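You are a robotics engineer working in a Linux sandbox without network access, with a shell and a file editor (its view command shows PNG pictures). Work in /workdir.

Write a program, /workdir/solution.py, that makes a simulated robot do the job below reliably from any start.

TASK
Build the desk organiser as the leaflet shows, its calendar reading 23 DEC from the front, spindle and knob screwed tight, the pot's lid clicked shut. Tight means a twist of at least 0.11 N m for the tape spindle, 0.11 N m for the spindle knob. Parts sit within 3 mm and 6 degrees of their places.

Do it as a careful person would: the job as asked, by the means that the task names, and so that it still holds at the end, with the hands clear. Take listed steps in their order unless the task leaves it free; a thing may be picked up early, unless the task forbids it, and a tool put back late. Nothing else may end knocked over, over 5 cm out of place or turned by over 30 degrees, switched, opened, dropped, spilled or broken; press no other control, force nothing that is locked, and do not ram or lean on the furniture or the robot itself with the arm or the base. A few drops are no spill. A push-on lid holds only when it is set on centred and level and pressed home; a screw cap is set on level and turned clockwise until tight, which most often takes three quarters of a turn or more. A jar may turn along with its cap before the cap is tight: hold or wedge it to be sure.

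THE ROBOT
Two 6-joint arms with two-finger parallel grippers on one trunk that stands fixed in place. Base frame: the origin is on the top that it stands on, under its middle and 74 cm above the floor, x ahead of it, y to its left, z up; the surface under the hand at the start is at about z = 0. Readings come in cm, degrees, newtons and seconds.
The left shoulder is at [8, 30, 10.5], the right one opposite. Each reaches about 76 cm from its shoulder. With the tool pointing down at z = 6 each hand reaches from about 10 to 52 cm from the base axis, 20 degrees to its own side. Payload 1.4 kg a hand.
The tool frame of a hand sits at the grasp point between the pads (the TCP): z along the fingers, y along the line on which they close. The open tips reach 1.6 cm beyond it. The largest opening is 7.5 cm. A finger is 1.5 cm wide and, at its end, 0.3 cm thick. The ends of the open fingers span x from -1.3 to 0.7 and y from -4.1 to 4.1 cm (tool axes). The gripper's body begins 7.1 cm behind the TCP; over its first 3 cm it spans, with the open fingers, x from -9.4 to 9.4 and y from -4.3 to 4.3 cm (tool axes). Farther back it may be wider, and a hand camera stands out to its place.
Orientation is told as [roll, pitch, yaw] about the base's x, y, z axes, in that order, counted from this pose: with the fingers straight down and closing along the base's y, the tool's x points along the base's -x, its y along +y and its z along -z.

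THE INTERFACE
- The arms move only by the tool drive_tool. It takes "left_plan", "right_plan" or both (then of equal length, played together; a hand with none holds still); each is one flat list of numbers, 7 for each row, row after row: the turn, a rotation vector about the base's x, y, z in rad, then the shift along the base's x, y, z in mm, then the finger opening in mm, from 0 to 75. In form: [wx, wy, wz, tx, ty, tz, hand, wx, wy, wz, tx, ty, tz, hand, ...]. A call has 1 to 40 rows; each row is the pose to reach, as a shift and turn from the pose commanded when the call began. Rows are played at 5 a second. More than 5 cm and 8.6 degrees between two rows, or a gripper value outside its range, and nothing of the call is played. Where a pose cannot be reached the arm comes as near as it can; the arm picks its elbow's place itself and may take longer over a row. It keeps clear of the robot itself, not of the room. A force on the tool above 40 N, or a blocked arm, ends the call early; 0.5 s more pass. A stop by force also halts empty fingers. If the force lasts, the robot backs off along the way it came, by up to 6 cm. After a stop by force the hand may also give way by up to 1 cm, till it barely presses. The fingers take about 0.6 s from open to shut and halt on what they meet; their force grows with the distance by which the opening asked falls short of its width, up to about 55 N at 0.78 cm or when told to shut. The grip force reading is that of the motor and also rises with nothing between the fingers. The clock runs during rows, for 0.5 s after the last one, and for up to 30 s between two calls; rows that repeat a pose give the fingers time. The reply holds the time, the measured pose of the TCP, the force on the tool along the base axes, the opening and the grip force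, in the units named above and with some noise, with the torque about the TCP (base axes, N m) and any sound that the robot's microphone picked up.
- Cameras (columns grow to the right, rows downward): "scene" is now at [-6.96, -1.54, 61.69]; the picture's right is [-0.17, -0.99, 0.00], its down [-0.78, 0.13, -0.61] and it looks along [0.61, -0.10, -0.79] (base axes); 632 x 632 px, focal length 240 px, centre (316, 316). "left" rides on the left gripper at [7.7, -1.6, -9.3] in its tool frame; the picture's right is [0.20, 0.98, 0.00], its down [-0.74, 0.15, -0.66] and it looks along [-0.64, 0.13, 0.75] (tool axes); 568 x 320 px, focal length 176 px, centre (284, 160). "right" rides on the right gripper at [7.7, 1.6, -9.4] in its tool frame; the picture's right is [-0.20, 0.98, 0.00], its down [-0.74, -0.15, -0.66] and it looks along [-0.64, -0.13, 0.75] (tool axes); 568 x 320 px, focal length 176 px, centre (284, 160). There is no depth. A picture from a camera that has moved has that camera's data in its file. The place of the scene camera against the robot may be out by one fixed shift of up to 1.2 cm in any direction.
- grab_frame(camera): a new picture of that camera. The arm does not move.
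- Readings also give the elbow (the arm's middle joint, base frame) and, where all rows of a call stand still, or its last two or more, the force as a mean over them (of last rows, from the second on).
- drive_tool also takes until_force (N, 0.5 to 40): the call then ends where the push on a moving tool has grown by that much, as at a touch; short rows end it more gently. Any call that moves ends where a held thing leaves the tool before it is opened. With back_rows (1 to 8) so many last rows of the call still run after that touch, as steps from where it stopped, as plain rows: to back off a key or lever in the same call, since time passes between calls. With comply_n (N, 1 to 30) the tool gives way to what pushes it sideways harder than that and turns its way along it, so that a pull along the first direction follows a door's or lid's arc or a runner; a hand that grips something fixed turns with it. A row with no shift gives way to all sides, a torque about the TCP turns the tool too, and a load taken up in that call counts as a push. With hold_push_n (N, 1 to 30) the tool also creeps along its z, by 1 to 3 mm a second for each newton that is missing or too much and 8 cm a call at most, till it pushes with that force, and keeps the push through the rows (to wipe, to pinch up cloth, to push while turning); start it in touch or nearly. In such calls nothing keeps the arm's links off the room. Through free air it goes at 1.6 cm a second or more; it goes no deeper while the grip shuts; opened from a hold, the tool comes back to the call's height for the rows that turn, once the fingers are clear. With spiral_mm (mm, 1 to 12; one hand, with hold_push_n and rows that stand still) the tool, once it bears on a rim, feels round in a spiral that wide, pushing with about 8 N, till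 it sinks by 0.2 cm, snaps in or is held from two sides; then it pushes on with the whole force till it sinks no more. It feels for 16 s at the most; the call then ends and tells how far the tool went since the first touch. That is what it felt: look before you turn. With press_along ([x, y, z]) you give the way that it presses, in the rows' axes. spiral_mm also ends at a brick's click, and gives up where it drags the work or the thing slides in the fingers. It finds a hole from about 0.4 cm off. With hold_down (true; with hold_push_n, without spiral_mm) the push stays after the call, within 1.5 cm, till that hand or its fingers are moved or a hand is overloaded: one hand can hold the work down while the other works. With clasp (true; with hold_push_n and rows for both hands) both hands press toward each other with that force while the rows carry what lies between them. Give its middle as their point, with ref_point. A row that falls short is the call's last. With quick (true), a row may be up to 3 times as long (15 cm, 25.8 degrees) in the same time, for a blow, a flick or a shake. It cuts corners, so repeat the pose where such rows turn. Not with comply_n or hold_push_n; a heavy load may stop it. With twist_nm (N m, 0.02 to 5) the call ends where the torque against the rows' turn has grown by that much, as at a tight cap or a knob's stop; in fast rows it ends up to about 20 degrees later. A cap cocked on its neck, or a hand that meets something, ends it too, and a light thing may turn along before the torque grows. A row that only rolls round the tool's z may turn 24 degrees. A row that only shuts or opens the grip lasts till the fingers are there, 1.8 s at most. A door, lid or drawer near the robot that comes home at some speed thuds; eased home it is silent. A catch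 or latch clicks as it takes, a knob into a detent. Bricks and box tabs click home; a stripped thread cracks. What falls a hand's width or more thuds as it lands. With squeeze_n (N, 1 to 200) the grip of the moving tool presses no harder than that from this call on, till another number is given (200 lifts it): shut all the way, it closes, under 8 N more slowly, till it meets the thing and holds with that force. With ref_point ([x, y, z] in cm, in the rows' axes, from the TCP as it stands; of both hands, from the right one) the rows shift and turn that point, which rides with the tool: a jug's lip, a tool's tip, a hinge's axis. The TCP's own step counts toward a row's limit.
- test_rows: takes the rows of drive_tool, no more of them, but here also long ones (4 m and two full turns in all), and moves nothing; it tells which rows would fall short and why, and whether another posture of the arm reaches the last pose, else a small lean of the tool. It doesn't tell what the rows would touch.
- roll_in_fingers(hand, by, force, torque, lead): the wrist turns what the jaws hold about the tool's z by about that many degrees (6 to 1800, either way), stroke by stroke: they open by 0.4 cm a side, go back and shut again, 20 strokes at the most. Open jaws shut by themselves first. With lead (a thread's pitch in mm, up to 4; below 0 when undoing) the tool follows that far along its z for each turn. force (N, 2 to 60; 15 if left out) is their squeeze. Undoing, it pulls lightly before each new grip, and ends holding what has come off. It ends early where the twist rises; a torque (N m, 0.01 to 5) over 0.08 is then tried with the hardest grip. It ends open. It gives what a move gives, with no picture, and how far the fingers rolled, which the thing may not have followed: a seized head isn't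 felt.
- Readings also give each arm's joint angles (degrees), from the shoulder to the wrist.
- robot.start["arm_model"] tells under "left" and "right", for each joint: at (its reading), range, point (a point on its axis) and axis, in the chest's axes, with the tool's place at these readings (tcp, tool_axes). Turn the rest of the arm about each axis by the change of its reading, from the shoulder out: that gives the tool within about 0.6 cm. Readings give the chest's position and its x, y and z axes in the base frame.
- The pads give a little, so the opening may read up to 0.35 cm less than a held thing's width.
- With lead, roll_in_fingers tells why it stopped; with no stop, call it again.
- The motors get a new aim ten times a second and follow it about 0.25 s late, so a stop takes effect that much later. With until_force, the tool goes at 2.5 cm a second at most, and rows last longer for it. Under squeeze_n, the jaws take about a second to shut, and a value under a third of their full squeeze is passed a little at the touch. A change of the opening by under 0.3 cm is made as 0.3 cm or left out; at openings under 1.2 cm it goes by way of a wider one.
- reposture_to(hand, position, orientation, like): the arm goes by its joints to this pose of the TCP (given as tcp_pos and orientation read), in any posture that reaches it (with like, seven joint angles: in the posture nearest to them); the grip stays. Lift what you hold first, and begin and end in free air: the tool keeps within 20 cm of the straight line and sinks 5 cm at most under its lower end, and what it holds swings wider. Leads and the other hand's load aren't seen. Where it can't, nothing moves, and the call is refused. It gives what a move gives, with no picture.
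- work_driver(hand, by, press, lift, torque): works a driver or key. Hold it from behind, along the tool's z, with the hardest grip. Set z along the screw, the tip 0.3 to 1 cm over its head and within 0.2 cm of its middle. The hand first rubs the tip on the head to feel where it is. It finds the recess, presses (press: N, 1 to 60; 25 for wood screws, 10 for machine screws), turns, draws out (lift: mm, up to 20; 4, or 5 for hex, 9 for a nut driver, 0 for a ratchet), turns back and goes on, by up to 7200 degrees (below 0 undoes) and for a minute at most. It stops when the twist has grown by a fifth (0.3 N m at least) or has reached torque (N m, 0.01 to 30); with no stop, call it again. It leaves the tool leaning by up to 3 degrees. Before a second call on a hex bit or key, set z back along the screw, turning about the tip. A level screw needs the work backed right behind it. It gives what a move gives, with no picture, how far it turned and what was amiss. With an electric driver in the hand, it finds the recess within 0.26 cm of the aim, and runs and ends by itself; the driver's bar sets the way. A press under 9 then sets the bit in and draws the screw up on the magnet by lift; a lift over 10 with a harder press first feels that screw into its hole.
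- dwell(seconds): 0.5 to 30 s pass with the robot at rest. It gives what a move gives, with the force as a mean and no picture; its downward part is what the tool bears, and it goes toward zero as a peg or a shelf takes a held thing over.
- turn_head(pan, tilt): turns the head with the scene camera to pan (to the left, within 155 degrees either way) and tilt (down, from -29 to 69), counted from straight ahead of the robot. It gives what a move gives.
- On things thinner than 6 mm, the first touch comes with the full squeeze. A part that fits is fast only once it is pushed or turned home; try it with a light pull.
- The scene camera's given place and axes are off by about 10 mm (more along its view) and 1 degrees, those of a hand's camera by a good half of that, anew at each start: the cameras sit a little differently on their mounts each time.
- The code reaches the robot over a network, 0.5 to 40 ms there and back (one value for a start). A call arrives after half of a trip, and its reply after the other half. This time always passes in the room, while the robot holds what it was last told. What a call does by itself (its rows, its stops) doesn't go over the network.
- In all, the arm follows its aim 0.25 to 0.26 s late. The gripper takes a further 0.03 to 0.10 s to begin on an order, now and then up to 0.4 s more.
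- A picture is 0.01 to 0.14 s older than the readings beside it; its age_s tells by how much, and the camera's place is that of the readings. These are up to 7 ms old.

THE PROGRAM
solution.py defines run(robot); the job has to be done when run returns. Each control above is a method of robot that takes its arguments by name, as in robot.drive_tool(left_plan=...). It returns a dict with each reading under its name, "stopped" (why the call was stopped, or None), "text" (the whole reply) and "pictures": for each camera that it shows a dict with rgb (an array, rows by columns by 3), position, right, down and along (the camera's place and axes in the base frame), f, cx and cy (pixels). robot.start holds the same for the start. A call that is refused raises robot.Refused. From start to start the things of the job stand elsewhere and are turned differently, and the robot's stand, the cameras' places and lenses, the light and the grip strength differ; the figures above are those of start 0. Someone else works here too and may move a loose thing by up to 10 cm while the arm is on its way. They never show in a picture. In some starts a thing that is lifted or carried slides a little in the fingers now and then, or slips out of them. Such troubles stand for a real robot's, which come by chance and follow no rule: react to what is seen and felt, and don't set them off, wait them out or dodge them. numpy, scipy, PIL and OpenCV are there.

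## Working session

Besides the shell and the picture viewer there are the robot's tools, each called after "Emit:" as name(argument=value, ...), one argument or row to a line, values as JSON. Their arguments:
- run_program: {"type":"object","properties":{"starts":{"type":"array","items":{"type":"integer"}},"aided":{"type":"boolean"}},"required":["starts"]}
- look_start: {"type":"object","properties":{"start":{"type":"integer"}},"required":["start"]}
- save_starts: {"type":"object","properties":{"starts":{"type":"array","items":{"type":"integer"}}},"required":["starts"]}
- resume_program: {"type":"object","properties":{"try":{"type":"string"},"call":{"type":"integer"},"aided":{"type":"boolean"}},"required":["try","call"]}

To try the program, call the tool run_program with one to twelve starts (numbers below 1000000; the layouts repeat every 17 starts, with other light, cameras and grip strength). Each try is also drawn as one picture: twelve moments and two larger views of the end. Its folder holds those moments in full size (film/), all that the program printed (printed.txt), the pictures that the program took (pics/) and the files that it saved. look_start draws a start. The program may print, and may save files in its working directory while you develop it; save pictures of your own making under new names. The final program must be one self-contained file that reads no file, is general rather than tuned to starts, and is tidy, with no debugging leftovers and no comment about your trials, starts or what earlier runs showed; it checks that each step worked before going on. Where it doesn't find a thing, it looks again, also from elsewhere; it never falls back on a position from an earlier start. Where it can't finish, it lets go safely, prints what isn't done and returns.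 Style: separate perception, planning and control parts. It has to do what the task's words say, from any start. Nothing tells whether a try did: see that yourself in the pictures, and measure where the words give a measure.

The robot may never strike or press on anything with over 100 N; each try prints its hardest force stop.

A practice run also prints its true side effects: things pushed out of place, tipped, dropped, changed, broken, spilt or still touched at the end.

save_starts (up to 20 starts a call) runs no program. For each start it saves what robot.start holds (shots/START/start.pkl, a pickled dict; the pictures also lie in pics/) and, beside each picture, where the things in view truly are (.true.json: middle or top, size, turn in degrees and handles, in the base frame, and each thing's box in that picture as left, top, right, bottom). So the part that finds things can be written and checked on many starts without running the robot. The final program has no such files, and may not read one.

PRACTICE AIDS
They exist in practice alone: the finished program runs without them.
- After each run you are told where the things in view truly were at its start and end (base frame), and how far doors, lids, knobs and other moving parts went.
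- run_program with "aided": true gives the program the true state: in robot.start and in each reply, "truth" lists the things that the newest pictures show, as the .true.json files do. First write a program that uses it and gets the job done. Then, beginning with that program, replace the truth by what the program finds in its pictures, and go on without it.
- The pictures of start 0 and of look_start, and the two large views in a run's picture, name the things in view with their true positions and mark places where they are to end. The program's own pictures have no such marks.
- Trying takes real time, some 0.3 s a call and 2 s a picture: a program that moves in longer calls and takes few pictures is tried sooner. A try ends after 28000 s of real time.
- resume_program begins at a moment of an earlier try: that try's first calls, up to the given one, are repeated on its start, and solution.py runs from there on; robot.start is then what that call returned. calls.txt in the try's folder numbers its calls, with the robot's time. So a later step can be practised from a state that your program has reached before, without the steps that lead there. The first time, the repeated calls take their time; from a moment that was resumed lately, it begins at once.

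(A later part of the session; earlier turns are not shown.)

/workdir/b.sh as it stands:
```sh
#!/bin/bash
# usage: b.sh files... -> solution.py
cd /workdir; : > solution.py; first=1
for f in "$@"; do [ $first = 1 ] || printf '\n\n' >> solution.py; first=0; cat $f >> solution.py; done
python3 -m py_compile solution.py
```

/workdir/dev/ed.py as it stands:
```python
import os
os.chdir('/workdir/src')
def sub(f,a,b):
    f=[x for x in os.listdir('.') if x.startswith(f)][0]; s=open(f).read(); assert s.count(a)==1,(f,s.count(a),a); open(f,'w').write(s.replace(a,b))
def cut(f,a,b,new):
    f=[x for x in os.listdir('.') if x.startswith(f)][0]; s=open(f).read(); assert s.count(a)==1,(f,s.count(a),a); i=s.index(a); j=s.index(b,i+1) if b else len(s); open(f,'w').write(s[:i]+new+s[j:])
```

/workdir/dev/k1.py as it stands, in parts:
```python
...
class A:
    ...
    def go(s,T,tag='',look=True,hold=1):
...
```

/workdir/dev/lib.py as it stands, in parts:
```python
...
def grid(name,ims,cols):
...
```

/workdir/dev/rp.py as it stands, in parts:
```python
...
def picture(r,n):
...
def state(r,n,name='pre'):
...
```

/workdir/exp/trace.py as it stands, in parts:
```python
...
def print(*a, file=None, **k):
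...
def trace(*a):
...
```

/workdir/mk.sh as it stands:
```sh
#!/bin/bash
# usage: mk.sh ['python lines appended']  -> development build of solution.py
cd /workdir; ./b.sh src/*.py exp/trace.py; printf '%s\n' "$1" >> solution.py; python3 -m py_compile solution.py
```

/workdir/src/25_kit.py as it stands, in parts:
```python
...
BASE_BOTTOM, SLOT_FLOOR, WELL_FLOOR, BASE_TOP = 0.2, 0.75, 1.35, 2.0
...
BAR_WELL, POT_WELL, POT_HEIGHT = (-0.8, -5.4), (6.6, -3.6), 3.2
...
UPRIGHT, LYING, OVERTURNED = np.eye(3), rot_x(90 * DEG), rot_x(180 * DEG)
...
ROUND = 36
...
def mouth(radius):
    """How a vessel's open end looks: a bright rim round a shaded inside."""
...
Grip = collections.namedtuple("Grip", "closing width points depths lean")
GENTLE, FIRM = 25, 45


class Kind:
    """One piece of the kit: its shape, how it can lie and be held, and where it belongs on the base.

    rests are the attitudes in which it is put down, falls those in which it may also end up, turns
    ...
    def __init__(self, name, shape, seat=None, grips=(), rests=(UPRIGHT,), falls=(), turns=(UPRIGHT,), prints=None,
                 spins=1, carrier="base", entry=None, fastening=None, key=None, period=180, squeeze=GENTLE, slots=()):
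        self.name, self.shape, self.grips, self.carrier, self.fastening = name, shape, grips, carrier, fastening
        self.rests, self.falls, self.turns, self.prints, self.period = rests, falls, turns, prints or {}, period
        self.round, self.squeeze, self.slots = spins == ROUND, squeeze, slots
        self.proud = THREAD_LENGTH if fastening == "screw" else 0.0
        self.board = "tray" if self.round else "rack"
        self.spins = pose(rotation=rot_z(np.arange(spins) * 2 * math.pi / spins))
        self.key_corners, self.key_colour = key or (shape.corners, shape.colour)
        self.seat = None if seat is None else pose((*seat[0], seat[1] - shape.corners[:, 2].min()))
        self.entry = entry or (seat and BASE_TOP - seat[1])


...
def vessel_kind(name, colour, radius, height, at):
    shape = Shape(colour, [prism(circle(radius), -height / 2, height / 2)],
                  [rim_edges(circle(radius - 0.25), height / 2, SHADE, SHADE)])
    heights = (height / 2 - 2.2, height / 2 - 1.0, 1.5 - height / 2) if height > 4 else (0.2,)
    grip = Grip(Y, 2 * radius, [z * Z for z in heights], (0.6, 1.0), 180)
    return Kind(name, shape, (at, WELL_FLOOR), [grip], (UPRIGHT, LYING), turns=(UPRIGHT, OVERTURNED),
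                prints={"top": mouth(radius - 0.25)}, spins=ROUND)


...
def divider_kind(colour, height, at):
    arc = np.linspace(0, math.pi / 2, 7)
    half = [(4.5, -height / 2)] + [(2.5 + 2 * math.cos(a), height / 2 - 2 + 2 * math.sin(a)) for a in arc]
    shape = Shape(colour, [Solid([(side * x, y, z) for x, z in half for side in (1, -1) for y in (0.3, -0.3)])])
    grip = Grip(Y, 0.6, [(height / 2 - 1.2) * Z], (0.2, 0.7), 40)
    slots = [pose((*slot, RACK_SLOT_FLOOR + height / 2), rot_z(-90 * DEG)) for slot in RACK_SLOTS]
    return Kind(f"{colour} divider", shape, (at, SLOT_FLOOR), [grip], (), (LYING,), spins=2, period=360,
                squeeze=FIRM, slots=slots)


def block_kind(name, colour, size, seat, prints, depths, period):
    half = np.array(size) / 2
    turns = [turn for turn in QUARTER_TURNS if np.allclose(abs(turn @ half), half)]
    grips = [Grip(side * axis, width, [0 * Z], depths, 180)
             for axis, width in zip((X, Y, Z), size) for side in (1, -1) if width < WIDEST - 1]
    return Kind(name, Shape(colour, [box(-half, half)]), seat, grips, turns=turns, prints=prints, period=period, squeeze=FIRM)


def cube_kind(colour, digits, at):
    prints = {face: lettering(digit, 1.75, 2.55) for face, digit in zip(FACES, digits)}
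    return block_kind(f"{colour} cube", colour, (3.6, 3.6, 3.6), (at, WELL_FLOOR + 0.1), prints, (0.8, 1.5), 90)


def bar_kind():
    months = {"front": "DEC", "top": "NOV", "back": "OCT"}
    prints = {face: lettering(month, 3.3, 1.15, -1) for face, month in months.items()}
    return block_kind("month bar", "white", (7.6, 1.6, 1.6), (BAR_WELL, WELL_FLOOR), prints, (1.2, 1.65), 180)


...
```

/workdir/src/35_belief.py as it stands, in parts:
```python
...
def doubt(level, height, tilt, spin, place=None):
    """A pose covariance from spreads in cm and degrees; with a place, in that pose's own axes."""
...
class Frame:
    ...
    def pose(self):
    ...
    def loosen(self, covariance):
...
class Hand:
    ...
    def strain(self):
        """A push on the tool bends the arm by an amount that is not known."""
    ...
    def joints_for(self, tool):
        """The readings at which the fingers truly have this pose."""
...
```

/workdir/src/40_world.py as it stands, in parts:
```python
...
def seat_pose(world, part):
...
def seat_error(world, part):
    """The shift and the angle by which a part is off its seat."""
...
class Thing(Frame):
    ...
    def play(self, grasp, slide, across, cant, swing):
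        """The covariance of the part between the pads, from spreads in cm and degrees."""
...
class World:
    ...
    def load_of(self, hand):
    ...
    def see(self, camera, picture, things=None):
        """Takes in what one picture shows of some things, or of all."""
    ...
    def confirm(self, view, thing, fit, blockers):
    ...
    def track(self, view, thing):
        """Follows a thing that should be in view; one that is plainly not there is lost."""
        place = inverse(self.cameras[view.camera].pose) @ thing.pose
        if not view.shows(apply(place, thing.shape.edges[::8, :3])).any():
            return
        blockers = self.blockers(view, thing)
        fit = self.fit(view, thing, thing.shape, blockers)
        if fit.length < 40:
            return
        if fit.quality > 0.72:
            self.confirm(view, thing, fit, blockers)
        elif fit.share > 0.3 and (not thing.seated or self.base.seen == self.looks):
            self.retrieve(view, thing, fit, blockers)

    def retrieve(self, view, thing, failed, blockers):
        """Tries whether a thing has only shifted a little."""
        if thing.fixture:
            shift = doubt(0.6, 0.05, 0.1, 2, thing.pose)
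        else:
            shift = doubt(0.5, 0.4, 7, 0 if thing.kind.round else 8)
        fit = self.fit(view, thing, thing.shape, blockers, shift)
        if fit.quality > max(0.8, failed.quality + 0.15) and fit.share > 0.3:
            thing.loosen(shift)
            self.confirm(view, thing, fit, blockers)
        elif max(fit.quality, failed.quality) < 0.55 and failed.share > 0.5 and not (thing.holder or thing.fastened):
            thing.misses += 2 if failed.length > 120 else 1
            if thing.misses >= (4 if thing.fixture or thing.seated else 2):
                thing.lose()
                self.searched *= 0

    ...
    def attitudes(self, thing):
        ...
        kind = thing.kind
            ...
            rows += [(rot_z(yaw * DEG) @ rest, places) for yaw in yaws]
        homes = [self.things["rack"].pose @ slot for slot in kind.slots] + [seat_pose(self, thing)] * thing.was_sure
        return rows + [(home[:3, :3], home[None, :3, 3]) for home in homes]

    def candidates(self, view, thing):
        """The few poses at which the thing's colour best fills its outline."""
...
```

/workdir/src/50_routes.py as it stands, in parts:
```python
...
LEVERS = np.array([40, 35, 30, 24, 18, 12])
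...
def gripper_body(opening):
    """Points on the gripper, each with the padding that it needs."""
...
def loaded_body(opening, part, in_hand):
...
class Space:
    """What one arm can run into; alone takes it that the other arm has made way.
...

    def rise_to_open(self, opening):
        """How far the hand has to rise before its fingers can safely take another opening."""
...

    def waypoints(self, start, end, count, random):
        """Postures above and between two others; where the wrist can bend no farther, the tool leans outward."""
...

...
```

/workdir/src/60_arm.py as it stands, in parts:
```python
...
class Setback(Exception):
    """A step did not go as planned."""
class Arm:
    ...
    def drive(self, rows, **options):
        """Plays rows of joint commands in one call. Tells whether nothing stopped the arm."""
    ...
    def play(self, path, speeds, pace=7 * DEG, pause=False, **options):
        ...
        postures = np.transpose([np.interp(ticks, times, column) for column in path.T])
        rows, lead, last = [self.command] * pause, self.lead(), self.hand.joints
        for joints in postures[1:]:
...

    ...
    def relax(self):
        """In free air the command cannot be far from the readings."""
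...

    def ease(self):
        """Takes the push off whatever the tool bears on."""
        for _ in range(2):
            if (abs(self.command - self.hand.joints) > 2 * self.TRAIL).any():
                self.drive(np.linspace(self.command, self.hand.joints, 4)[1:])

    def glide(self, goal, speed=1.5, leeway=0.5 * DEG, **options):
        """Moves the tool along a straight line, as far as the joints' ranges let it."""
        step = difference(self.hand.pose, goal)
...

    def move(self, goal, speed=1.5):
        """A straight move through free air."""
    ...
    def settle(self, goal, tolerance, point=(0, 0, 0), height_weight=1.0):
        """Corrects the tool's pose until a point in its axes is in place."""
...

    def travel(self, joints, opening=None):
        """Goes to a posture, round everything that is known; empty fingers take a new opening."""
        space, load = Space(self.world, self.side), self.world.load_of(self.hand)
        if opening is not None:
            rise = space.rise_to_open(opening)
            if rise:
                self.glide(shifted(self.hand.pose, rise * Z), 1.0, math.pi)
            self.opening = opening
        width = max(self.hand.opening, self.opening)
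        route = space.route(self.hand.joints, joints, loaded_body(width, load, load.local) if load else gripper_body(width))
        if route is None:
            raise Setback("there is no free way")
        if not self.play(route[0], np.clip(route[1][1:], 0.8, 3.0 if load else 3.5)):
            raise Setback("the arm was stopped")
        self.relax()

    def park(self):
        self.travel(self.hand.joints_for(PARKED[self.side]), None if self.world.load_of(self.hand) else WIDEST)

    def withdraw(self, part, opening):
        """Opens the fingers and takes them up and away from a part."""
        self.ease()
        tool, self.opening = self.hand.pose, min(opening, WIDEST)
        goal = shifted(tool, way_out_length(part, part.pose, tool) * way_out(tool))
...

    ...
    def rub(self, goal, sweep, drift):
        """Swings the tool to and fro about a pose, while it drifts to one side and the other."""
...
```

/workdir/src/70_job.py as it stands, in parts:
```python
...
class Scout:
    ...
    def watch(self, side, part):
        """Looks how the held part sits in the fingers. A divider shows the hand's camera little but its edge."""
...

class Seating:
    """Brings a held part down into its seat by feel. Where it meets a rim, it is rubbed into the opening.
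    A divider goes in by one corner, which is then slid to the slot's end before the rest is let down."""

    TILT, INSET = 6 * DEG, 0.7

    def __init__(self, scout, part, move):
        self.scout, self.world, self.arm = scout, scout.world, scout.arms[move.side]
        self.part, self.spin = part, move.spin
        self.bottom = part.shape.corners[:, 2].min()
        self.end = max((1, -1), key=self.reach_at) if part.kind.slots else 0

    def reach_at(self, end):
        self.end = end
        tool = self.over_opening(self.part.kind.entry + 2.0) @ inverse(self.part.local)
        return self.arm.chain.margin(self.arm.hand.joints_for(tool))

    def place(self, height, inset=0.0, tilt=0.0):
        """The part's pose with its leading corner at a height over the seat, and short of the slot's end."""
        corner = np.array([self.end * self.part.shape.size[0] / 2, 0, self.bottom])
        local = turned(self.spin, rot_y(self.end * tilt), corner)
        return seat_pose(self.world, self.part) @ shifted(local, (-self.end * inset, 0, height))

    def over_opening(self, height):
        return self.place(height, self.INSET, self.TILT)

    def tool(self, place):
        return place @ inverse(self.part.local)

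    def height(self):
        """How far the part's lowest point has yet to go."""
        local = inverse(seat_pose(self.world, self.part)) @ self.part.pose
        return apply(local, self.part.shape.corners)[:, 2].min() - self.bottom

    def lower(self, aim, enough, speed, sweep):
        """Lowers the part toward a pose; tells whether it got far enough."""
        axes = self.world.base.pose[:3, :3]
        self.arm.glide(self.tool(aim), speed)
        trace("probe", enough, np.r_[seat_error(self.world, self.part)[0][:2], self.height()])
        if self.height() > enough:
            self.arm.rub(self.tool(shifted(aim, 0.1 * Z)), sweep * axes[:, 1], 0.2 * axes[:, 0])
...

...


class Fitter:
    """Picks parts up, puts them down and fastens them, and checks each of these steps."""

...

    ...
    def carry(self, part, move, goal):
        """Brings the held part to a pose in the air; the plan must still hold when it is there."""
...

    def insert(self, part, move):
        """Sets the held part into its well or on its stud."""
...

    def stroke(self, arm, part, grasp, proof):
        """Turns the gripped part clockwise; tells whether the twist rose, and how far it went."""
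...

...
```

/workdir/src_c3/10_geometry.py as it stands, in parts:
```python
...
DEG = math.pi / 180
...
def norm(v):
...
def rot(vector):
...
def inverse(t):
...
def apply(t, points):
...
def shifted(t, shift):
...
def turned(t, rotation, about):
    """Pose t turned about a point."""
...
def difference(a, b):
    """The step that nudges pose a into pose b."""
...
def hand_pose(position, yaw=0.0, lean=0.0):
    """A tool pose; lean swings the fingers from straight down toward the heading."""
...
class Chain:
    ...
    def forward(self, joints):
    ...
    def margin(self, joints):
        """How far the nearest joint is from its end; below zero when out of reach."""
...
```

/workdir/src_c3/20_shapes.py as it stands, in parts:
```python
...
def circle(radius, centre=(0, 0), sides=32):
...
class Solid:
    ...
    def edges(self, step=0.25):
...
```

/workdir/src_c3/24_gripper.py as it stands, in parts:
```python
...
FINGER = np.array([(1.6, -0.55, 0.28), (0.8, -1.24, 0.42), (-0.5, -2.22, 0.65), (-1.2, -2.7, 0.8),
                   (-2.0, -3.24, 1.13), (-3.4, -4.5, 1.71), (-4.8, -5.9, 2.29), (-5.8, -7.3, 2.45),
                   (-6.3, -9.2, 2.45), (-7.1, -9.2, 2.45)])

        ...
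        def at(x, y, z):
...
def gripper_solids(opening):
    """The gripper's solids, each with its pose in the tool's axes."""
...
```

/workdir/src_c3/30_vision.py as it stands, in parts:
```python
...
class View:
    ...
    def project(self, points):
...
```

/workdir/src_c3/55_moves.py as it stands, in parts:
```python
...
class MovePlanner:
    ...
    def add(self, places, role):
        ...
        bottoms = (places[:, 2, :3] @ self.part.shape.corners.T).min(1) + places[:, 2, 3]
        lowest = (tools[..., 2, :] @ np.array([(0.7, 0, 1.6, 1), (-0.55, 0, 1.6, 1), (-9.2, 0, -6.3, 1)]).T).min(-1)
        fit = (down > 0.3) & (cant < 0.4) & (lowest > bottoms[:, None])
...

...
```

```bash
cd /workdir/dev && python3 cc.py 014_start21 316 330; python3 cc.py 014_start18 313 322; sed -n 330,342p ../runs/014_start21/log.txt; grep -h "MOVE" ../runs/01[0-4]*/log.txt | grep -E "lean(3[5-9]|4|5|6)" | cut -c1-150 | head -20
```

```text
316 grab_frame {'camera': 'left'}
317 l 24 [-18. 355. 105.  75.] tcp [27.17, 43.78, 16.69] F [0.9, 0.9, 1.5] op 7.49 q [-34.   2.   0.  93.  81.  89.]  
318 r 40 [ 216.  676. -103.   50.] tcp [26.27, 9.41, 7.99] F [-0.3, -0.3, 1.3] op 4.99 q [ 72.  15.   0. 107.  23. 127.]  
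319 grab_frame {'camera': 'right'}
320 r 7 [ -1.   1. -34.  50.] tcp [26.11, 9.57, 4.63] F [0.5, -0.3, 0.5] op 4.99 q [ 72.  18.   0. 111.  16. 127.]  
321 r 2 [ 0.  0. -1. 50.] tcp [26.14, 9.6, 4.39] F [-0.4, -0.4, 0.6] op 4.99 q [ 73.  19.   0. 111.  16. 127.]  
322 r 1 [0. 0. 0. 0.] tcp [26.32, 9.57, 4.37] F [-0.9, -0.9, 0.4] op 3.53 q [ 72.  19.   0. 111.  15. 127.]  
323 r 6 [ 4. -0. 28.  0.] tcp [26.46, 9.41, 6.55] F [0.1, 1.3, -1.2] op 3.53 q [ 72.  17.   0. 108.  20. 127.]  
324 r 34 [120. -92. -20.   0.] tcp [38.69, 0.34, 5.16] F [3.0, 8.2, 0.0] op 3.53 q [ 62.  50.   0.  68.  71. 133.]  
325 grab_frame {'camera': 'right'}
326 r 5 [ -0.  -2. -17.   0.] tcp [38.5, 0.3, 3.68] F [0.5, 1.3, 1.7] op 3.53 q [ 62.  51.   0.  70.  69. 134.]  
327 r 5 [ 4. -2. -5.  0.] tcp [38.6, 0.27, 3.68] F [-2.4, -3.4, 4.0] op 3.53 q [ 62.  51.   0.  70.  68. 134.]  
328 r 3 [-3.  3.  8.  0.] tcp [38.61, 0.32, 3.71] F [-2.2, -5.6, 1.4] op 3.53 q [ 62.  51.   0.  70.  69. 134.]  
329 r 7 [ 3. -1. 36. 50.] tcp [38.8, 0.07, 6.71] F [0.4, 0.2, -1.1] op 5.02 q [ 62.  49.   0.  67.  74. 134.]  
330 grab_frame {'camera': 'right'}
313 grab_frame {'camera': 'left'}
314 l 4 [ 1. -1. 10. 10.] tcp [23.27, -6.32, 9.63] F [-1.6, 3.2, -2.5] op 1.01 q [67. 40.  0. 57. 83. 89.]  
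315 l 27 [ 21. 513.  74.  75.] tcp [25.54, 44.97, 16.89] F [1.9, 0.4, 0.6] op 7.5 q [-37.  -1.   0.  95.  80.  90.]  
316 r 37 [ 367.  603. -126.   50.] tcp [43.2, 7.08, 5.23] F [0.7, -0.9, 1.7] op 5.1 q [40. 34.  0. 84. 24. 68.]  
317 grab_frame {'camera': 'right'}
318 r 6 [ -1.   1. -31.  50.] tcp [43.05, 7.13, 2.18] F [0.8, 0.4, 1.4] op 5.1 q [40. 36.  0. 88. 18. 68.]  
319 r 2 [ 1.  2.  1. 50.] tcp [42.99, 7.16, 1.87] F [-1.8, -1.7, 0.6] op 5.1 q [40. 36.  0. 88. 18. 68.]  
320 r 3 [ 5. -2.  6. 50.] tcp [43.31, 7.17, 2.0] F [-0.5, 0.3, 0.0] op 5.1 q [40. 36.  0. 88. 17. 68.]  
321 r 2 [ 1. -1.  1. 50.] tcp [43.56, 6.99, 2.1] F [6.1, 5.6, -0.1] op 5.1 q [39. 36.  0. 88. 18. 68.]  
322 r 1 [0. 0. 0. 0.] tcp [43.47, 7.07, 2.08] F [-0.4, -0.5, 0.1] op 3.51 q [40. 36.  0. 88. 18. 68.]  
MOVE call 316 cpu 49 teal cube right [27.3  7.   2.3] lean45 yaw15 -> [39.6 -1.6  2.4] lean45 yaw135 spot
  look 319 right 
  pick teal cube seen True [ 0.09  0.06 -0.02] [-0.01 -0.23  0.12]
  settle [-0.02  0.01 -0.15] [ 0.27 -0.03 -0.33]
  settle [ 0.08  0.05 -0.14] [-0.02 -0.18 -0.13]
  settle [0.04 0.03 0.1 ] [-0.28 -0.02  0.04]
  gripped 3.53 3.6
  grasped None
  look 325 right 
  held True True [ 0.02  0.01 -0.07 -0.04 -0.4   0.04] [-13.98  13.62   0.48]
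  look 330 right 
  released True [-13.91  13.29  -1.1 ] 135.0
MOVE call 330 cpu 50 teal cube right [39.5 -1.7  2.9] lean8 yaw135 -> [ 26.4 -15.9   4.1] lean7 yaw-90 seat
MOVE call 282 cpu 29 yellow cup right [ 44.7 -47.8   4.7] lean4 yaw-0 -> [ 32.8 -26.4   5.8] lean15 yaw67 seat
MOVE call 171 cpu 31 teal cube right [24.8  6.7  2.3] lean45 yaw45 -> [ 19.  -16.4   2.4] lean45 yaw90 spot
MOVE call 189 cpu 42 teal cube right [24.4  6.9  2.3] lean45 yaw15 -> [ 19.  -16.4   2.4] lean45 yaw90 spot
MOVE call 259 cpu 28 teal cube right [39.2  1.6  2.8] lean46 yaw150 -> [ 26.7 -17.7   4.4] lean45 yaw91 seat
MOVE call 70 cpu 10 orange divider left [29.8 -8.4 11.2] lean13 yaw-88 -> [30.  -9.   8.3] lean6 yaw-89 seat
MOVE call 490 cpu 52 pot right [ 29.7 -41.    3.9] lean6 yaw-130 -> [ 23.1 -26.7   4.2] lean0 yaw68 seat
MOVE call 313 cpu 32 teal cube right [43.5  6.6  2.8] lean45 yaw70 -> [ 25.1 -16.1   4.3] lean45 yaw177 seat
MOVE call 316 cpu 41 teal cube left [13.5  4.   2.3] lean45 yaw15 -> [43.1  7.5  2.4] lean45 yaw-105 spot
MOVE call 326 cpu 45 teal cube left [43.4  8.2  3.9] lean46 yaw-105 -> [40.6  8.   2.3] lean44 yaw-120 spot
MOVE call 316 cpu 49 teal cube right [27.3  7.   2.3] lean45 yaw15 -> [39.6 -1.6  2.4] lean45 yaw135 spot
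```

```bash
cd /workdir && ls exp dev v | head -120 | tr '\n' ' '; ls runs | head -40 | tr '\n' ' '; cat dev/t1.py dev/lib.py
```

```text
dev: bl.py bl2.py bl3.py c1.pkl c1.py c2.pkl c2.py c3.pkl c3.py c4.py c5.py cc.py cl.py col1.pkl col7.pkl d1.py d2.py e4p.py ed.py f1.py fr.py hist.py hon.py jq.py k1.py lg.sh lib.py m0.py m1.py m10.py m2.py m3.pkl m3.py m4.py m5.pkl m5.py m6.pkl m6.py m7.py m8.py m8_1.pkl m8_9.pkl m9.py mw.py ov.py p1.py p2.py prof.py q.py q1.py q2.py q3.py q4.py r1.py rp.py sl.py t1.py t2.py trk.py util.py z1.py zm.py zr.py zs.py  exp: common1.py e1.py e2.py e3.py e4.py trace.py  v: a.png a1.png a7.png b.png m0.png m1.png m2.png 002_start0 003_start2 003_start9 004_start0 005_start1 005_start13 005_start16 005_start3 005_start4 005_start5 005_start7 005_start9 006_start16 007_start16 008_start16 009_start16 010_start0 010_start1 010_start2 010_start3 011_start16 011_start2 011_start5 011_start7 012_start0 012_start1 012_start16 012_start3 012_start4 012_start9 013_start0 013_start1 013_start10 013_start6 013_start8 013_start9 014_start17 014_start18 014_start20 014_start21 from lib import *
import time
NAME={'organiser base':'base','month bar':'month bar','clip pot':'pot','clip pot lid':'lid','tape spindle':'spindle'}
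def compare(w,tr):
    o=[]
    for t in w.things.values():
        if not t.known: o.append(t.name+':MISSING'); continue
        key={'base':'base','divider':'divider','cup':'cup','cube':'cube','bar':'bar','pot':'clip pot','roll':'roll','lid':'lid','spindle':'spindle'}.get(t.name.split()[-1])
        c=[x for x in tr if key and x['name'].endswith(key)]
        if not c: continue
        b=w.base.pose; tb=tr[0]; G=pose(tb['centre'][:2]+[0],rot_z(tb['yaw']*DEG))@inverse(b)
        d=min(norm((apply(G,t.pose[:3,3])-x['centre'])[:2]) for x in c)
        if d>.7: o.append('%s:%.1f%s'%(t.name,d,t.pose[:3,3].round(1)))
        if not t.legible and 'cube' in t.name+'' or (not t.legible and 'bar' in t.name): o.append(t.name+':illegible')
    return ' '.join(o)
def show(w,v,k=2):
    a=up((255*(v.rgb/255.)**.75).astype('u1'),k); C=w.cameras[v.camera].pose
    for t in w.known():
        Zp=inverse(C)@t.pose; pr=EdgeProbe(v,t.shape,Zp,C[2,:3],w.blockers(v,t))
        for x,y in v.project(apply(Zp,pr.local)): cv2.circle(a,(int((x+.5)*k*4),int((y+.5)*k*4)),3,(0,255,0) if t.seen==w.looks else (255,0,0),-1,cv2.LINE_AA,2)
    return a
if __name__=='__main__':
  ims=[]
  for i in map(int,sys.argv[1:]):
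    st=start(i); w=World(st); log=pickle.load(open(f'../runs/005_start{i}/log.pkl','rb')); tr=truth(i); t0=time.time()
    for e in log:
        if e['pic'] is not None and e['tag']=='park': w.see(e['side'],e['pic'])
    v=w.see('scene',[e['scene'] for e in log if 'scene' in e][0]); w.search(v); print(i,'scene %.1fs'%(time.time()-t0),compare(w,tr))
    a=show(w,v,2.5); c=(v.project(apply(inverse(w.cameras['scene'].pose),[35,-12,0]))*2.5).astype(int); ims.append(a[max(c[1]-330,0):c[1]+200,max(c[0]-600,0):c[0]+500])
    for e in log:
        for s in SIDES: w.hands[s].follow(w.hands[s].chain.solve(read_pose(e['r'],s)))
        if e['tag']=='s': v=w.see(e['side'],e['pic']); w.search(v)
    print('   all %.1fs'%(time.time()-t0),compare(w,tr))
  grid('a'+sys.argv[1],ims,2)
import sys,glob
trace=trace_view=trace_move=lambda *a:None
exec('\n'.join(open(f).read() for f in sorted(glob.glob('/workdir/src/*.py'))))
from util import *
np.set_printoptions(precision=3,suppress=True,linewidth=200)
def cam_pose(p):
    u,_,vt=np.linalg.svd(np.c_[p['right'],p['down'],p['along']]); return pose(p['position'],u@vt)
def read_pose(r,s): return pose(r[s+'_tcp_pos'],Rotation.from_euler('xyz',r[s+'_orientation'],degrees=True).as_matrix()@TOOL_DOWN)
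def overlay(view,fits,k=2,gam=.75):
    a=up((255*(view.rgb/255.)**gam).astype('u1'),k)
    for F in fits:
        if not hasattr(F,'probe'): continue
        uv=view.project(apply(F.place,F.probe.local))
        for (x,y),ok in zip(uv,F.agrees): cv2.circle(a,(int((x+.5)*k*4),int((y+.5)*k*4)),3,(0,255,0) if ok else (255,0,0),-1,cv2.LINE_AA,2)
    return a
def grid(name,ims,cols):
    H=max(a.shape[0] for a in ims); W=max(a.shape[1] for a in ims)
    ims=[np.pad(a,((0,H-a.shape[0]),(0,W-a.shape[1]),(0,0))) for a in ims]
    while len(ims)%cols: ims.append(ims[0]*0)
    save(name,np.vstack([np.hstack(ims[i:i+cols]) for i in range(0,len(ims),cols)]))
```

```bash
cd /workdir && rm -rf src_c4 && cp -r src src_c4 && ./mk.sh '
def HOOK(job):
    a, b = job.arms["left"], job.arms["right"]
    a.travel(a.hand.joints_for(hand_pose((31, 9, 7), 0, 4 * DEG)), 5.0)
    for y, yaw, x in ((-7, 90, 28), (-7, 70, 24)):
        for lean in (50, -50):
            t = hand_pose((x, y, 9), (yaw + (lean < 0) * 180) * DEG, lean * DEG)
            q = b.hand.joints_for(t)
            print(lean, b.chain.margin(q) / DEG)
            if b.chain.margin(q) > 0:
                try:
                    b.travel(q, WIDEST); job.scout.look("right")
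                except Setback as e: print(e)
' && cd dev && cat > q.py <<'EOF'
from rp import *
w=state('014_start20',318)
for y,yaw,x in ((-7,90,28),(-7,70,24)):
  for lean in (50,-50):
    t=hand_pose((x,y,9),(yaw+(lean<0)*180)*DEG,lean*DEG); q=w.hands['right'].joints_for(t); C=t@w.cameras['right'].local
    print(lean,w.hands['right'].chain.margin(q)/DEG,C[:3,3],C[:3,2])
print(hand_pose((31,9,7),0,4*DEG))
EOF
OMP_NUM_THREADS=1 python3 q.py
```

```text
50 28.917002867869797 [ 26.249 -20.485   8.798] [ 0.127  0.992 -0.008]
-50 -4.601324013915575 [29.751 -9.143 22.316] [-0.127  0.18  -0.975]
50 15.843501738744084 [ 17.742 -19.073   8.798] [ 0.459  0.888 -0.008]
-50 -41.755500921300325 [24.913 -9.613 22.316] [-0.058  0.213 -0.975]
[[-0.998  0.     0.07  31.   ]
 [ 0.     1.     0.     9.   ]
 [-0.07   0.    -0.998  7.   ]
 [ 0.     0.     0.     1.   ]]
```

```bash
cd /workdir && ./mk.sh '
def HOOK(job):
    a, b = job.arms["left"], job.arms["right"]
    a.travel(a.hand.joints_for(hand_pose((31, 6, 13), 0, 4 * DEG)), 5.0)
    for x, y, z, yaw in ((24, -8, 17, 90), (46, -7, 17, 80), (37, -8, 22, 90)):
        q = b.hand.joints_for(hand_pose((x, y, z), yaw * DEG, 50 * DEG))
        if b.chain.margin(q) > 0:
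            try:
                b.travel(q, WIDEST); job.scout.look("right")
            except Setback as e: print(e)
'
```

```text
(no output)
```

Emit:
run_program(
  starts=[20],
)

```text
start 20: the program ran to its end; ended at 32 s after 14 calls; force stops 0; side effects: none; picture: runs/015_start20/film.png
truly, at the start (base frame, cm): organiser base middle [30.3, -16.2, 1.5], turned -93.0 degrees; letter divider middle [34.3, 32.0, 2.9], turned -90.0 degrees; letter divider middle [23.1, 32.0, 3.7], turned -90.0 degrees; letter divider middle [39.9, 32.0, 4.4], turned -90.0 degrees; letter divider middle [28.7, 32.0, 5.2], turned -90.0 degrees; pencil cup middle [48.3, -54.4, 2.4], turned -91.0 degrees; pencil cup middle [27.2, -66.8, 3.8], turned -57.0 degrees; pencil cup middle [38.5, -40.8, 3.8], turned 87.0 degrees; date cube middle [46.6, 20.1, 1.8], turned 124.0 degrees; date cube middle [31.0, 19.0, 3.4], turned 0.0 degrees; month bar middle [23.5, 19.0, 3.1], turned -90.0 degrees; clip pot middle [30.8, -39.1, 2.4], turned 87.0 degrees; tape roll middle [22.0, -55.9, 1.6], turned 87.0 degrees; tape roll middle [21.0, -39.5, 1.6], turned -94.0 degrees; tape roll middle [42.2, -58.3, 1.3], turned -104.0 degrees; clip pot lid middle [30.4, -45.3, 2.1], turned 87.0 degrees
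truly, at the end (base frame, cm): organiser base middle [30.3, -16.2, 1.5], turned -93.0 degrees; letter divider middle [34.3, 32.0, 2.9], turned -90.0 degrees; letter divider middle [23.1, 32.0, 3.7], turned -90.0 degrees; letter divider middle [39.9, 32.0, 4.4], turned -90.0 degrees; letter divider middle [28.7, 32.0, 5.2], turned -90.0 degrees; pencil cup middle [48.3, -54.4, 2.4], turned -91.0 degrees; pencil cup middle [27.2, -66.8, 3.8], turned -57.0 degrees; pencil cup middle [38.5, -40.8, 3.8], turned 87.0 degrees; date cube middle [46.6, 20.1, 1.8], turned 124.0 degrees; date cube middle [31.0, 19.0, 3.4], turned 0.0 degrees; month bar middle [23.5, 19.0, 3.1], turned -90.0 degrees; clip pot middle [30.8, -39.1, 2.4], turned 87.0 degrees; tape roll middle [22.0, -55.9, 1.6], turned 87.0 degrees; tape roll middle [21.0, -39.5, 1.6], turned -94.0 degrees; clip pot lid middle [30.4, -45.3, 2.1], turned 87.0 degrees; divider board middle [31.5, 25.5, 1.2], turned -90.0 degrees
calls 14 t 32 rubs 0;
```

```bash
cd /workdir/dev && ls ../runs/015_start20/p0*.png; cat > q.py <<'EOF'
from rp import *
ims=[]
for f in sorted(glob.glob('../runs/015_start20/p0*.png'))[3:]:
    n=int(f[-8:-4]); w=state('015_start20',n); cam,p=picture('015_start20',n); v=w.see(cam,p); C=inverse(w.cameras[cam].pose); h=w.hands['left']; k=4
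    a=up((255*(v.rgb/255.)**.55).astype('u1'),k)
    for s,pl in gripper_solids(h.opening):
        for x,y in v.project(apply(C@h.pose@pl,s.edges(0.5)[:,:3])): cv2.circle(a,(int((x+.5)*k),int((y+.5)*k)),1,(0,255,0),-1)
    c=(v.project(apply(C@h.pose,(-4,0,-5)))*k).astype(int); a=np.pad(a,((400,400),(400,400),(0,0)))[c[1]+60:c[1]+740,c[0]+60:c[0]+740]
    ims.append(a[::-1,::-1].copy())
grid('a',ims,3)
EOF
OMP_NUM_THREADS=1 python3 q.py
```

```text
../runs/015_start20/p0003.png
../runs/015_start20/p0006.png
../runs/015_start20/p0007.png
../runs/015_start20/p0010.png
../runs/015_start20/p0012.png
../runs/015_start20/p0014.png
```

View /workdir/v/a.png

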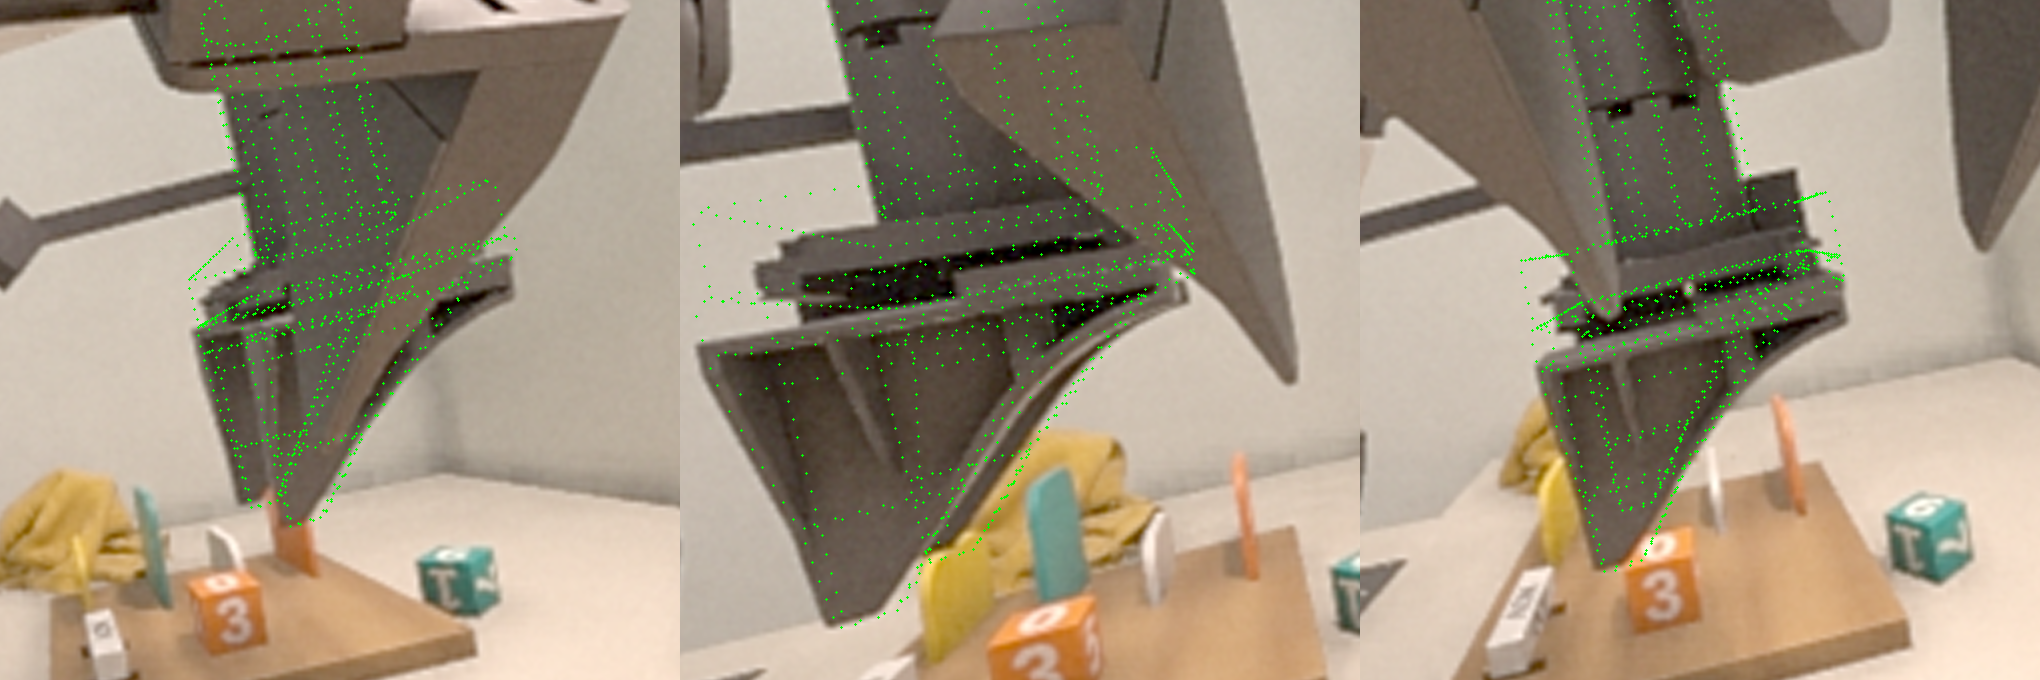

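```bash
cd /workdir/dev && cat > /tmp/e1.py <<'EOF'
import sys; sys.path.insert(0,'/workdir/dev')
from ed import *
# gripper heel
sub('24','''(-3.4, -4.5, 1.71), (-4.8, -5.9, 2.29), (-5.8, -7.3, 2.45),
                   (-6.3, -9.2, 2.45), (-7.1, -9.2, 2.45)])''','''(-3.4, -4.5, 1.71), (-4.3, -5.9, 2.1), (-4.9, -7.3, 2.33),
                   (-5.3, -9.3, 2.45), (-7.1, -9.3, 2.45)])''')
sub('55','''        lowest = (tools[..., 2, :] @ np.array([(0.7, 0, 1.6, 1), (-0.55, 0, 1.6, 1), (-9.2, 0, -6.3, 1)]).T).min(-1)''',
'''        lowest = (tools[..., 2, :] @ np.array([(0.7, 0, 1.6, 1), (-0.55, 0, 1.6, 1), (-9.3, 0, -5.3, 1)]).T).min(-1)''')
# crash
sub('40','''        homes = [self.things["rack"].pose @ slot for slot in kind.slots] + [seat_pose(self, thing)] * thing.was_sure
''','''        homes = [self.things["rack"].pose @ slot for slot in kind.slots]
        if thing.was_sure:
            homes.append(seat_pose(self, thing))
''')
# opening
cut('50','    def rise_to_open','    def waypoints','''    def room_to_open(self, opening):
        """The nearest posture in which the fingers can safely take another opening."""
        here, change = self.hand.joints, abs(opening - self.hand.opening)
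        body = np.vstack([gripper_body(width) for width in np.linspace(self.hand.opening, opening, 2 + int(change))])
        postures = np.vstack([here, self.waypoints(here, here, 12, np.random.default_rng(0))])
        lack = np.maximum(0.8 - self.gaps(postures, body).min(1), 0)
        return postures[(np.linalg.norm((postures - here) * LEVERS, axis=1) + 100 * lack).argmin()]

''')
cut('60','    def travel','    def park','''    def travel(self, joints, opening=None):
        """Goes to a posture, round everything that is known; empty fingers first take a new opening."""
        space, load = Space(self.world, self.side), self.world.load_of(self.hand)
        change = opening is not None and abs(opening - self.hand.opening) > 0.3
        if change:
            roomy = space.room_to_open(opening)
            if norm(roomy - self.hand.joints) > DEG:
                self.travel(roomy)
            self.opening = opening
        body = loaded_body(self.hand.opening, load, load.local) if load else gripper_body(self.opening)
        route = space.route(self.hand.joints, joints, body)
        if route is None:
            raise Setback("there is no free way")
        if not self.play(route[0], np.clip(route[1][1:], 0.8, 3.0 if load else 3.5), pause=change):
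            raise Setback("the arm was stopped")
        self.relax()

''')
cut('60','    def ease','    def glide','''    def ease(self):
        """Takes a hard push off whatever the tool bears on."""
        for _ in range(2):
            lag = difference(self.chain.forward(self.hand.joints), self.chain.forward(self.command))
            if norm(lag[:3]) > 0.45 or norm(lag[3:]) > 2.5 * DEG:
                self.drive(np.linspace(self.command, self.hand.joints, 4)[1:])

''')
sub('60','''        self.ease()
        tool, self.opening''','''        tool, self.opening''')
sub('60','rows, lead, last = [self.command] * pause,','rows, lead, last = [self.command] * int(pause),')
# slides
sub('40','''        if fit.quality > 0.72:
            self.confirm(view, thing, fit, blockers)
        elif''','''        if thing.holder and fit.quality < 0.85 and self.notice_slide(view, thing, fit, blockers):
            return
        if fit.quality > 0.72:
            self.confirm(view, thing, fit, blockers)
        elif''')
sub('40','''    def retrieve(self''','''    def notice_slide(self, view, part, plain, blockers):
        """Tries whether a held part has slid down between the pads."""
        slide = doubt(0.15, 0.7, 0, 0, part.pose) + part.play(inverse(part.local), 0, 0, 0.5, 4)
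        fit = self.fit(view, part, part.shape, blockers, slide)
        slid = fit.quality > max(0.72, plain.quality + 0.15) and norm(fit.step[:3] - plain.step[:3]) > 0.35
        if slid:
            part.loosen(slide)
            self.confirm(view, part, fit, blockers)
        return slid

    def retrieve(self''')
# kit: tipping
sub('25','''GENTLE, FIRM = 25, 45
''','''GENTLE, FIRM = 25, 45
# A part enters its well by one corner: it leans toward one of some directions and stops short of the
# wall there, by so many degrees and cm along x and y. The corner can then sink by the depth bite.
Tipping = collections.namedtuple("Tipping", "directions lean inset bite")
LEVEL = Tipping([(0, 0)], (0, 0), (0, 0), 0.65)
''')
sub('25','''squeeze=GENTLE, slots=()):''','''squeeze=GENTLE, slots=(),
                 tipping=LEVEL):''')
sub('25','self.round, self.squeeze, self.slots = spins == ROUND, squeeze, slots','self.round, self.squeeze, self.slots, self.tipping = spins == ROUND, squeeze, slots, tipping')
sub('25','''prints={"top": mouth(radius - 0.25)}, spins=ROUND)''','''prints={"top": mouth(radius - 0.25)}, spins=ROUND, tipping=Tipping(circle(1, sides=8), (8, 8), (0.3, 0.3), 0.33))''')
sub('25','''squeeze=FIRM, slots=slots)''','''squeeze=FIRM, slots=slots, tipping=Tipping([(1, 0), (-1, 0)], (6, 0), (0.7, 0), 0.65))''')
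sub('25','def block_kind(name, colour, size, seat, prints, depths, period):','def block_kind(name, colour, size, seat, prints, depths, period, tipping):')
sub('25','''turns=turns, prints=prints, period=period, squeeze=FIRM)''','''turns=turns, prints=prints, period=period,
                squeeze=FIRM, tipping=tipping)''')
sub('25','''    return block_kind(f"{colour} cube", colour, (3.6, 3.6, 3.6), (at, WELL_FLOOR + 0.1), prints, (0.8, 1.5), 90)''',
'''    tipping = Tipping([(np.sign(at[0]), y) for y in (1, -1, 0)], (6.5, 6.5), (0.28, 0.28), 0.4)
    return block_kind(f"{colour} cube", colour, (3.6, 3.6, 3.6), (at, WELL_FLOOR + 0.1), prints, (0.8, 1.5, 2.0), 90, tipping)''')
sub('25','''    return block_kind("month bar", "white", (7.6, 1.6, 1.6), (BAR_WELL, WELL_FLOOR), prints, (1.2, 1.65), 180)''',
'''    tipping = Tipping([(1, -1), (-1, -1), (1, 0), (-1, 0)], (4, 9), (0.5, 0.2), 0.22)
    return block_kind("month bar", "white", (7.6, 1.6, 1.6), (BAR_WELL, WELL_FLOOR), prints, (1.2, 1.7), 180, tipping)''')
cut('70','class Seating','class Fitter','''class Seating:
    """Brings a held part down into its seat by feel. It goes in by one corner, which is slid to the
    well's wall before the rest is let down. Where it meets a rim, it is rubbed into the opening."""

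    def __init__(self, scout, part, move, tipping, direction):
        self.scout, self.world, self.arm = scout, scout.world, scout.arms[move.side]
        self.part, self.spin, self.bite = part, move.spin, tipping.bite
        self.toward = np.r_[direction, 0.0]
        self.inset = -self.toward * np.r_[tipping.inset, 0]
        self.tilt = rot(np.cross(Z, self.toward * np.r_[tipping.lean, 0] * DEG))
        corners = apply(self.spin, part.shape.corners)
        self.corner = corners[(corners @ self.tilt[2]).argmin()]

    def place(self, height, shift=0 * Z, tilt=UPRIGHT):
        """The part's pose with its leading corner at a height over the seat."""
        return seat_pose(self.world, self.part) @ shifted(turned(self.spin, tilt, self.corner), shift + height * Z)

    def over_opening(self, height):
        along = self.tilt @ Z * [1, 1, 0] * max(height - self.part.kind.entry - 0.5, 0)
        return self.place(height, self.inset + along, self.tilt)

    def tool(self, place):
        return place @ inverse(self.part.local)

    def merit(self, space):
        """How much room the joints and the gripper have on the way in; zero where there is too little."""
        entry, hand = self.part.kind.entry, self.arm.hand
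        places = [self.over_opening(entry + 2.0), self.over_opening(entry + 0.2), self.place(entry + 0.2, 0 * Z, self.tilt)]
        joints = hand.joints_for(self.tool(np.array(places)))
        gaps = space.gaps(joints, loaded_body(hand.opening, self.part, self.part.local)).min(0)
        margin = hand.chain.margin(joints).min()
        if margin < DEG or gaps.min() < 0.05:
            return 0.0
        return min(margin / (6 * DEG), 1) * np.minimum(gaps + 0.3, 1).prod() * norm(self.toward) ** 2

    def height(self):
        """How far the part's lowest point has yet to go."""
        local = inverse(seat_pose(self.world, self.part)) @ self.part.pose
        return apply(local, self.part.shape.corners)[:, 2].min() - self.corner[2]

    def lower(self, place, aim, enough, speed, sweep):
        """Lowers the part through the poses that place gives for its heights; tells whether it got far enough."""
        axes = self.world.base.pose[:3, :3]
        self.arm.glide(self.tool(place(aim)), speed)
        trace("probe", enough, np.r_[seat_error(self.world, self.part)[0][:2], self.height()])
        for side in (1, -1):
            if self.height() > enough:
                lightly = self.tool(place(max(aim, self.height() - 0.25)))
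                self.arm.rub(lightly, sweep * axes[:, 1], side * 0.2 * axes[:, 0])
                self.arm.glide(self.tool(place(aim)), speed)
                trace("rubbed", np.r_[seat_error(self.world, self.part)[0][:2], self.height()])
        return self.height() <= enough

    def attempt(self, push):
        """One try from above; push is how far the corner is aimed beyond the wall."""
        arm, part, entry, proud = self.arm, self.part, self.part.kind.entry, self.part.kind.proud
        trace("lead", self.toward)
        arm.move(self.tool(self.over_opening(entry + 0.5)), 0.8)
        self.scout.watch(arm.side, part)
        arm.settle(self.tool(self.over_opening(entry + 0.4)), 0.07, apply(part.local, self.corner[2] * Z), 0.3)
        depth, enough = max(entry - 0.6, proud - 0.15), max(entry - 0.55 * self.bite, proud + 0.2)
        down = self.lower(self.over_opening, depth, enough, 0.15, 0.35)
        if down and self.toward.any():
            arm.glide(self.tool(self.place(depth, push * self.toward, self.tilt)), 0.2)
            arm.glide(self.tool(self.place(depth, push * self.toward)), 0.15)
            trace("slid", np.r_[seat_error(self.world, self.part)[0][:2], self.height()])
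        home = proud + (0.35 if entry > 0.6 and not proud else 0.25)
        if down and (depth > proud or self.toward.any()):
            down = self.lower(self.place, proud - 0.15, home - 0.05, 0.3, 0.25)
        arm.hand.strain()
        self.scout.watch(arm.side, part)
        trace("down", down, np.r_[seat_error(self.world, self.part)[0][:2], self.height()])
        if down and seat_error(self.world, part)[0][2] < home + 0.03:
            return True
        part.loosen(part.play(inverse(part.local), 0.12, 0.01, 0.3, 1.5))
        arm.move(shifted(arm.hand.pose, (entry + 0.3 - self.height()) * Z), 0.5)
        return False


''')
cut('70','    def insert','    def stroke','''    def seatings(self, part, move):
        """The ways to bring the held part into its seat, the roomiest first."""
        space, tipping = Space(self.world, move.side, part, alone=True), part.kind.tipping
        ways = [Seating(self.scout, part, move, tipping, direction) for direction in tipping.directions]
        merits = np.array([way.merit(space) for way in ways])
        trace("merits", merits)
        return [ways[i] for i in np.argsort(-merits)[:3] if merits[i]] or [Seating(self.scout, part, move, LEVEL, (0, 0))]

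    def insert(self, part, move):
        """Sets the held part into its well or on its stud."""
        ways, above = self.seatings(part, move), part.kind.entry + 2.0
        arm = self.carry(part, move, ways[0].over_opening(above))
        for way, push in zip(itertools.cycle(ways), (0.3, 0.4, 0.3, 0.6)):
            if way.attempt(push):
                return arm
        arm.move(way.tool(way.over_opening(above)), 0.8)
        raise Setback(f"the {part.name} did not go in")

''')
EOF
python3 /tmp/e1.py; cd /workdir; ./mk.sh ''; cat dev/d1.py dev/p1.py
```

```text
from rp import *
run,n,name=sys.argv[1],int(sys.argv[2]),sys.argv[3]
w=state(run,n,'pre'); t=w.things[name]
P=MovePlanner(w,t); print('src',np.isfinite(P.costs[P.roles=='source']).sum(),'seat',np.isfinite(P.costs[P.roles=='seat']).sum(), t.pose[:3,3].round(1), t.pose[:3,:3].round(1).tolist())
t0=time.time(); m=P.first_move(); print(m and (m.side,desc(t.pose@m.grasp),m.spot is None),time.time()-t0,len(P.exact))
for role in ('source','seat','spot'):
    e=[P.costs[x] for x in P.exact if P.roles[x[0]]==role]; print(role,len(e),np.isfinite(e).sum(), np.round(sorted(e)[:3],1))
from t1 import *
def survey(i):
    f=f'/tmp/w{i}.pkl'
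    st=start(i); w=World(st); log=pickle.load(open(f'../runs/005_start{i}/log.pkl','rb'))
    for e in log:
        if e['pic'] is not None and e['tag']=='park': w.see(e['side'],e['pic'])
    v=w.see('scene',[e['scene'] for e in log if 'scene' in e][0]); w.search(v); w.search(v)
    for e in log:
        for s in SIDES: w.hands[s].follow(w.hands[s].chain.solve(read_pose(e['r'],s)))
        if e['tag']=='s': v=w.see(e['side'],e['pic']); w.search(v)
    for s in SIDES: w.hands[s].read(w.hands[s].joints_for(PARKED[s]))
    return w
def desc(T):
    z=T[:3,2]; return '%s lean%3.0f yaw%4.0f'%(T[:3,3].round(1),math.acos(min(1,-z[2]))/DEG,math.atan2(-T[0,1],T[1,1])/DEG)
if __name__=='__main__':
  print(len(gripper_body(5)))
  for i in map(int,sys.argv[1:]):
    w=survey(i); print(i,compare(w,truth(i)),[t.name for t in w.known() if not t.sure])
    for k in PARTS:
        t=w.things[k.name]
        if not t.known: continue
        for n in range(4):
            t0=time.time(); P=MovePlanner(w,t); m=P.first_move(); t1=time.time()
            if m is None: print('  ',t.name,'NO PLAN',len(P.exact),'%.1fs'%(t1-t0)); break
            dest=m.spot if m.spot is not None else seat_pose(w,t)@m.spin
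            h=w.hands[m.side]; a=t.pose@m.grasp; b=dest@m.grasp; S=Space(w,m.side,t,True); S.blind=False
            r=S.route(h.joints_for(shifted(a,2.5*Z)),h.joints_for(shifted(b,(k.entry+2)*Z)),loaded_body(m.width,t,inverse(m.grasp)))
            print('  %-14s %-5s %s -> %s %s cost %.1f n%d %.1fs route %s %.1fs'%(t.name,m.side,desc(a),desc(b),'seat' if m.spot is None else 'spot',P.search(1)[0],len(P.exact),t1-t0,r and (len(r[0]),round(float(r[1].min()),1)),time.time()-t1))
            t.local=dest
            if m.spot is None: break
        t.local=seat_pose(w,t); w.review(t); t.fastened=True
```

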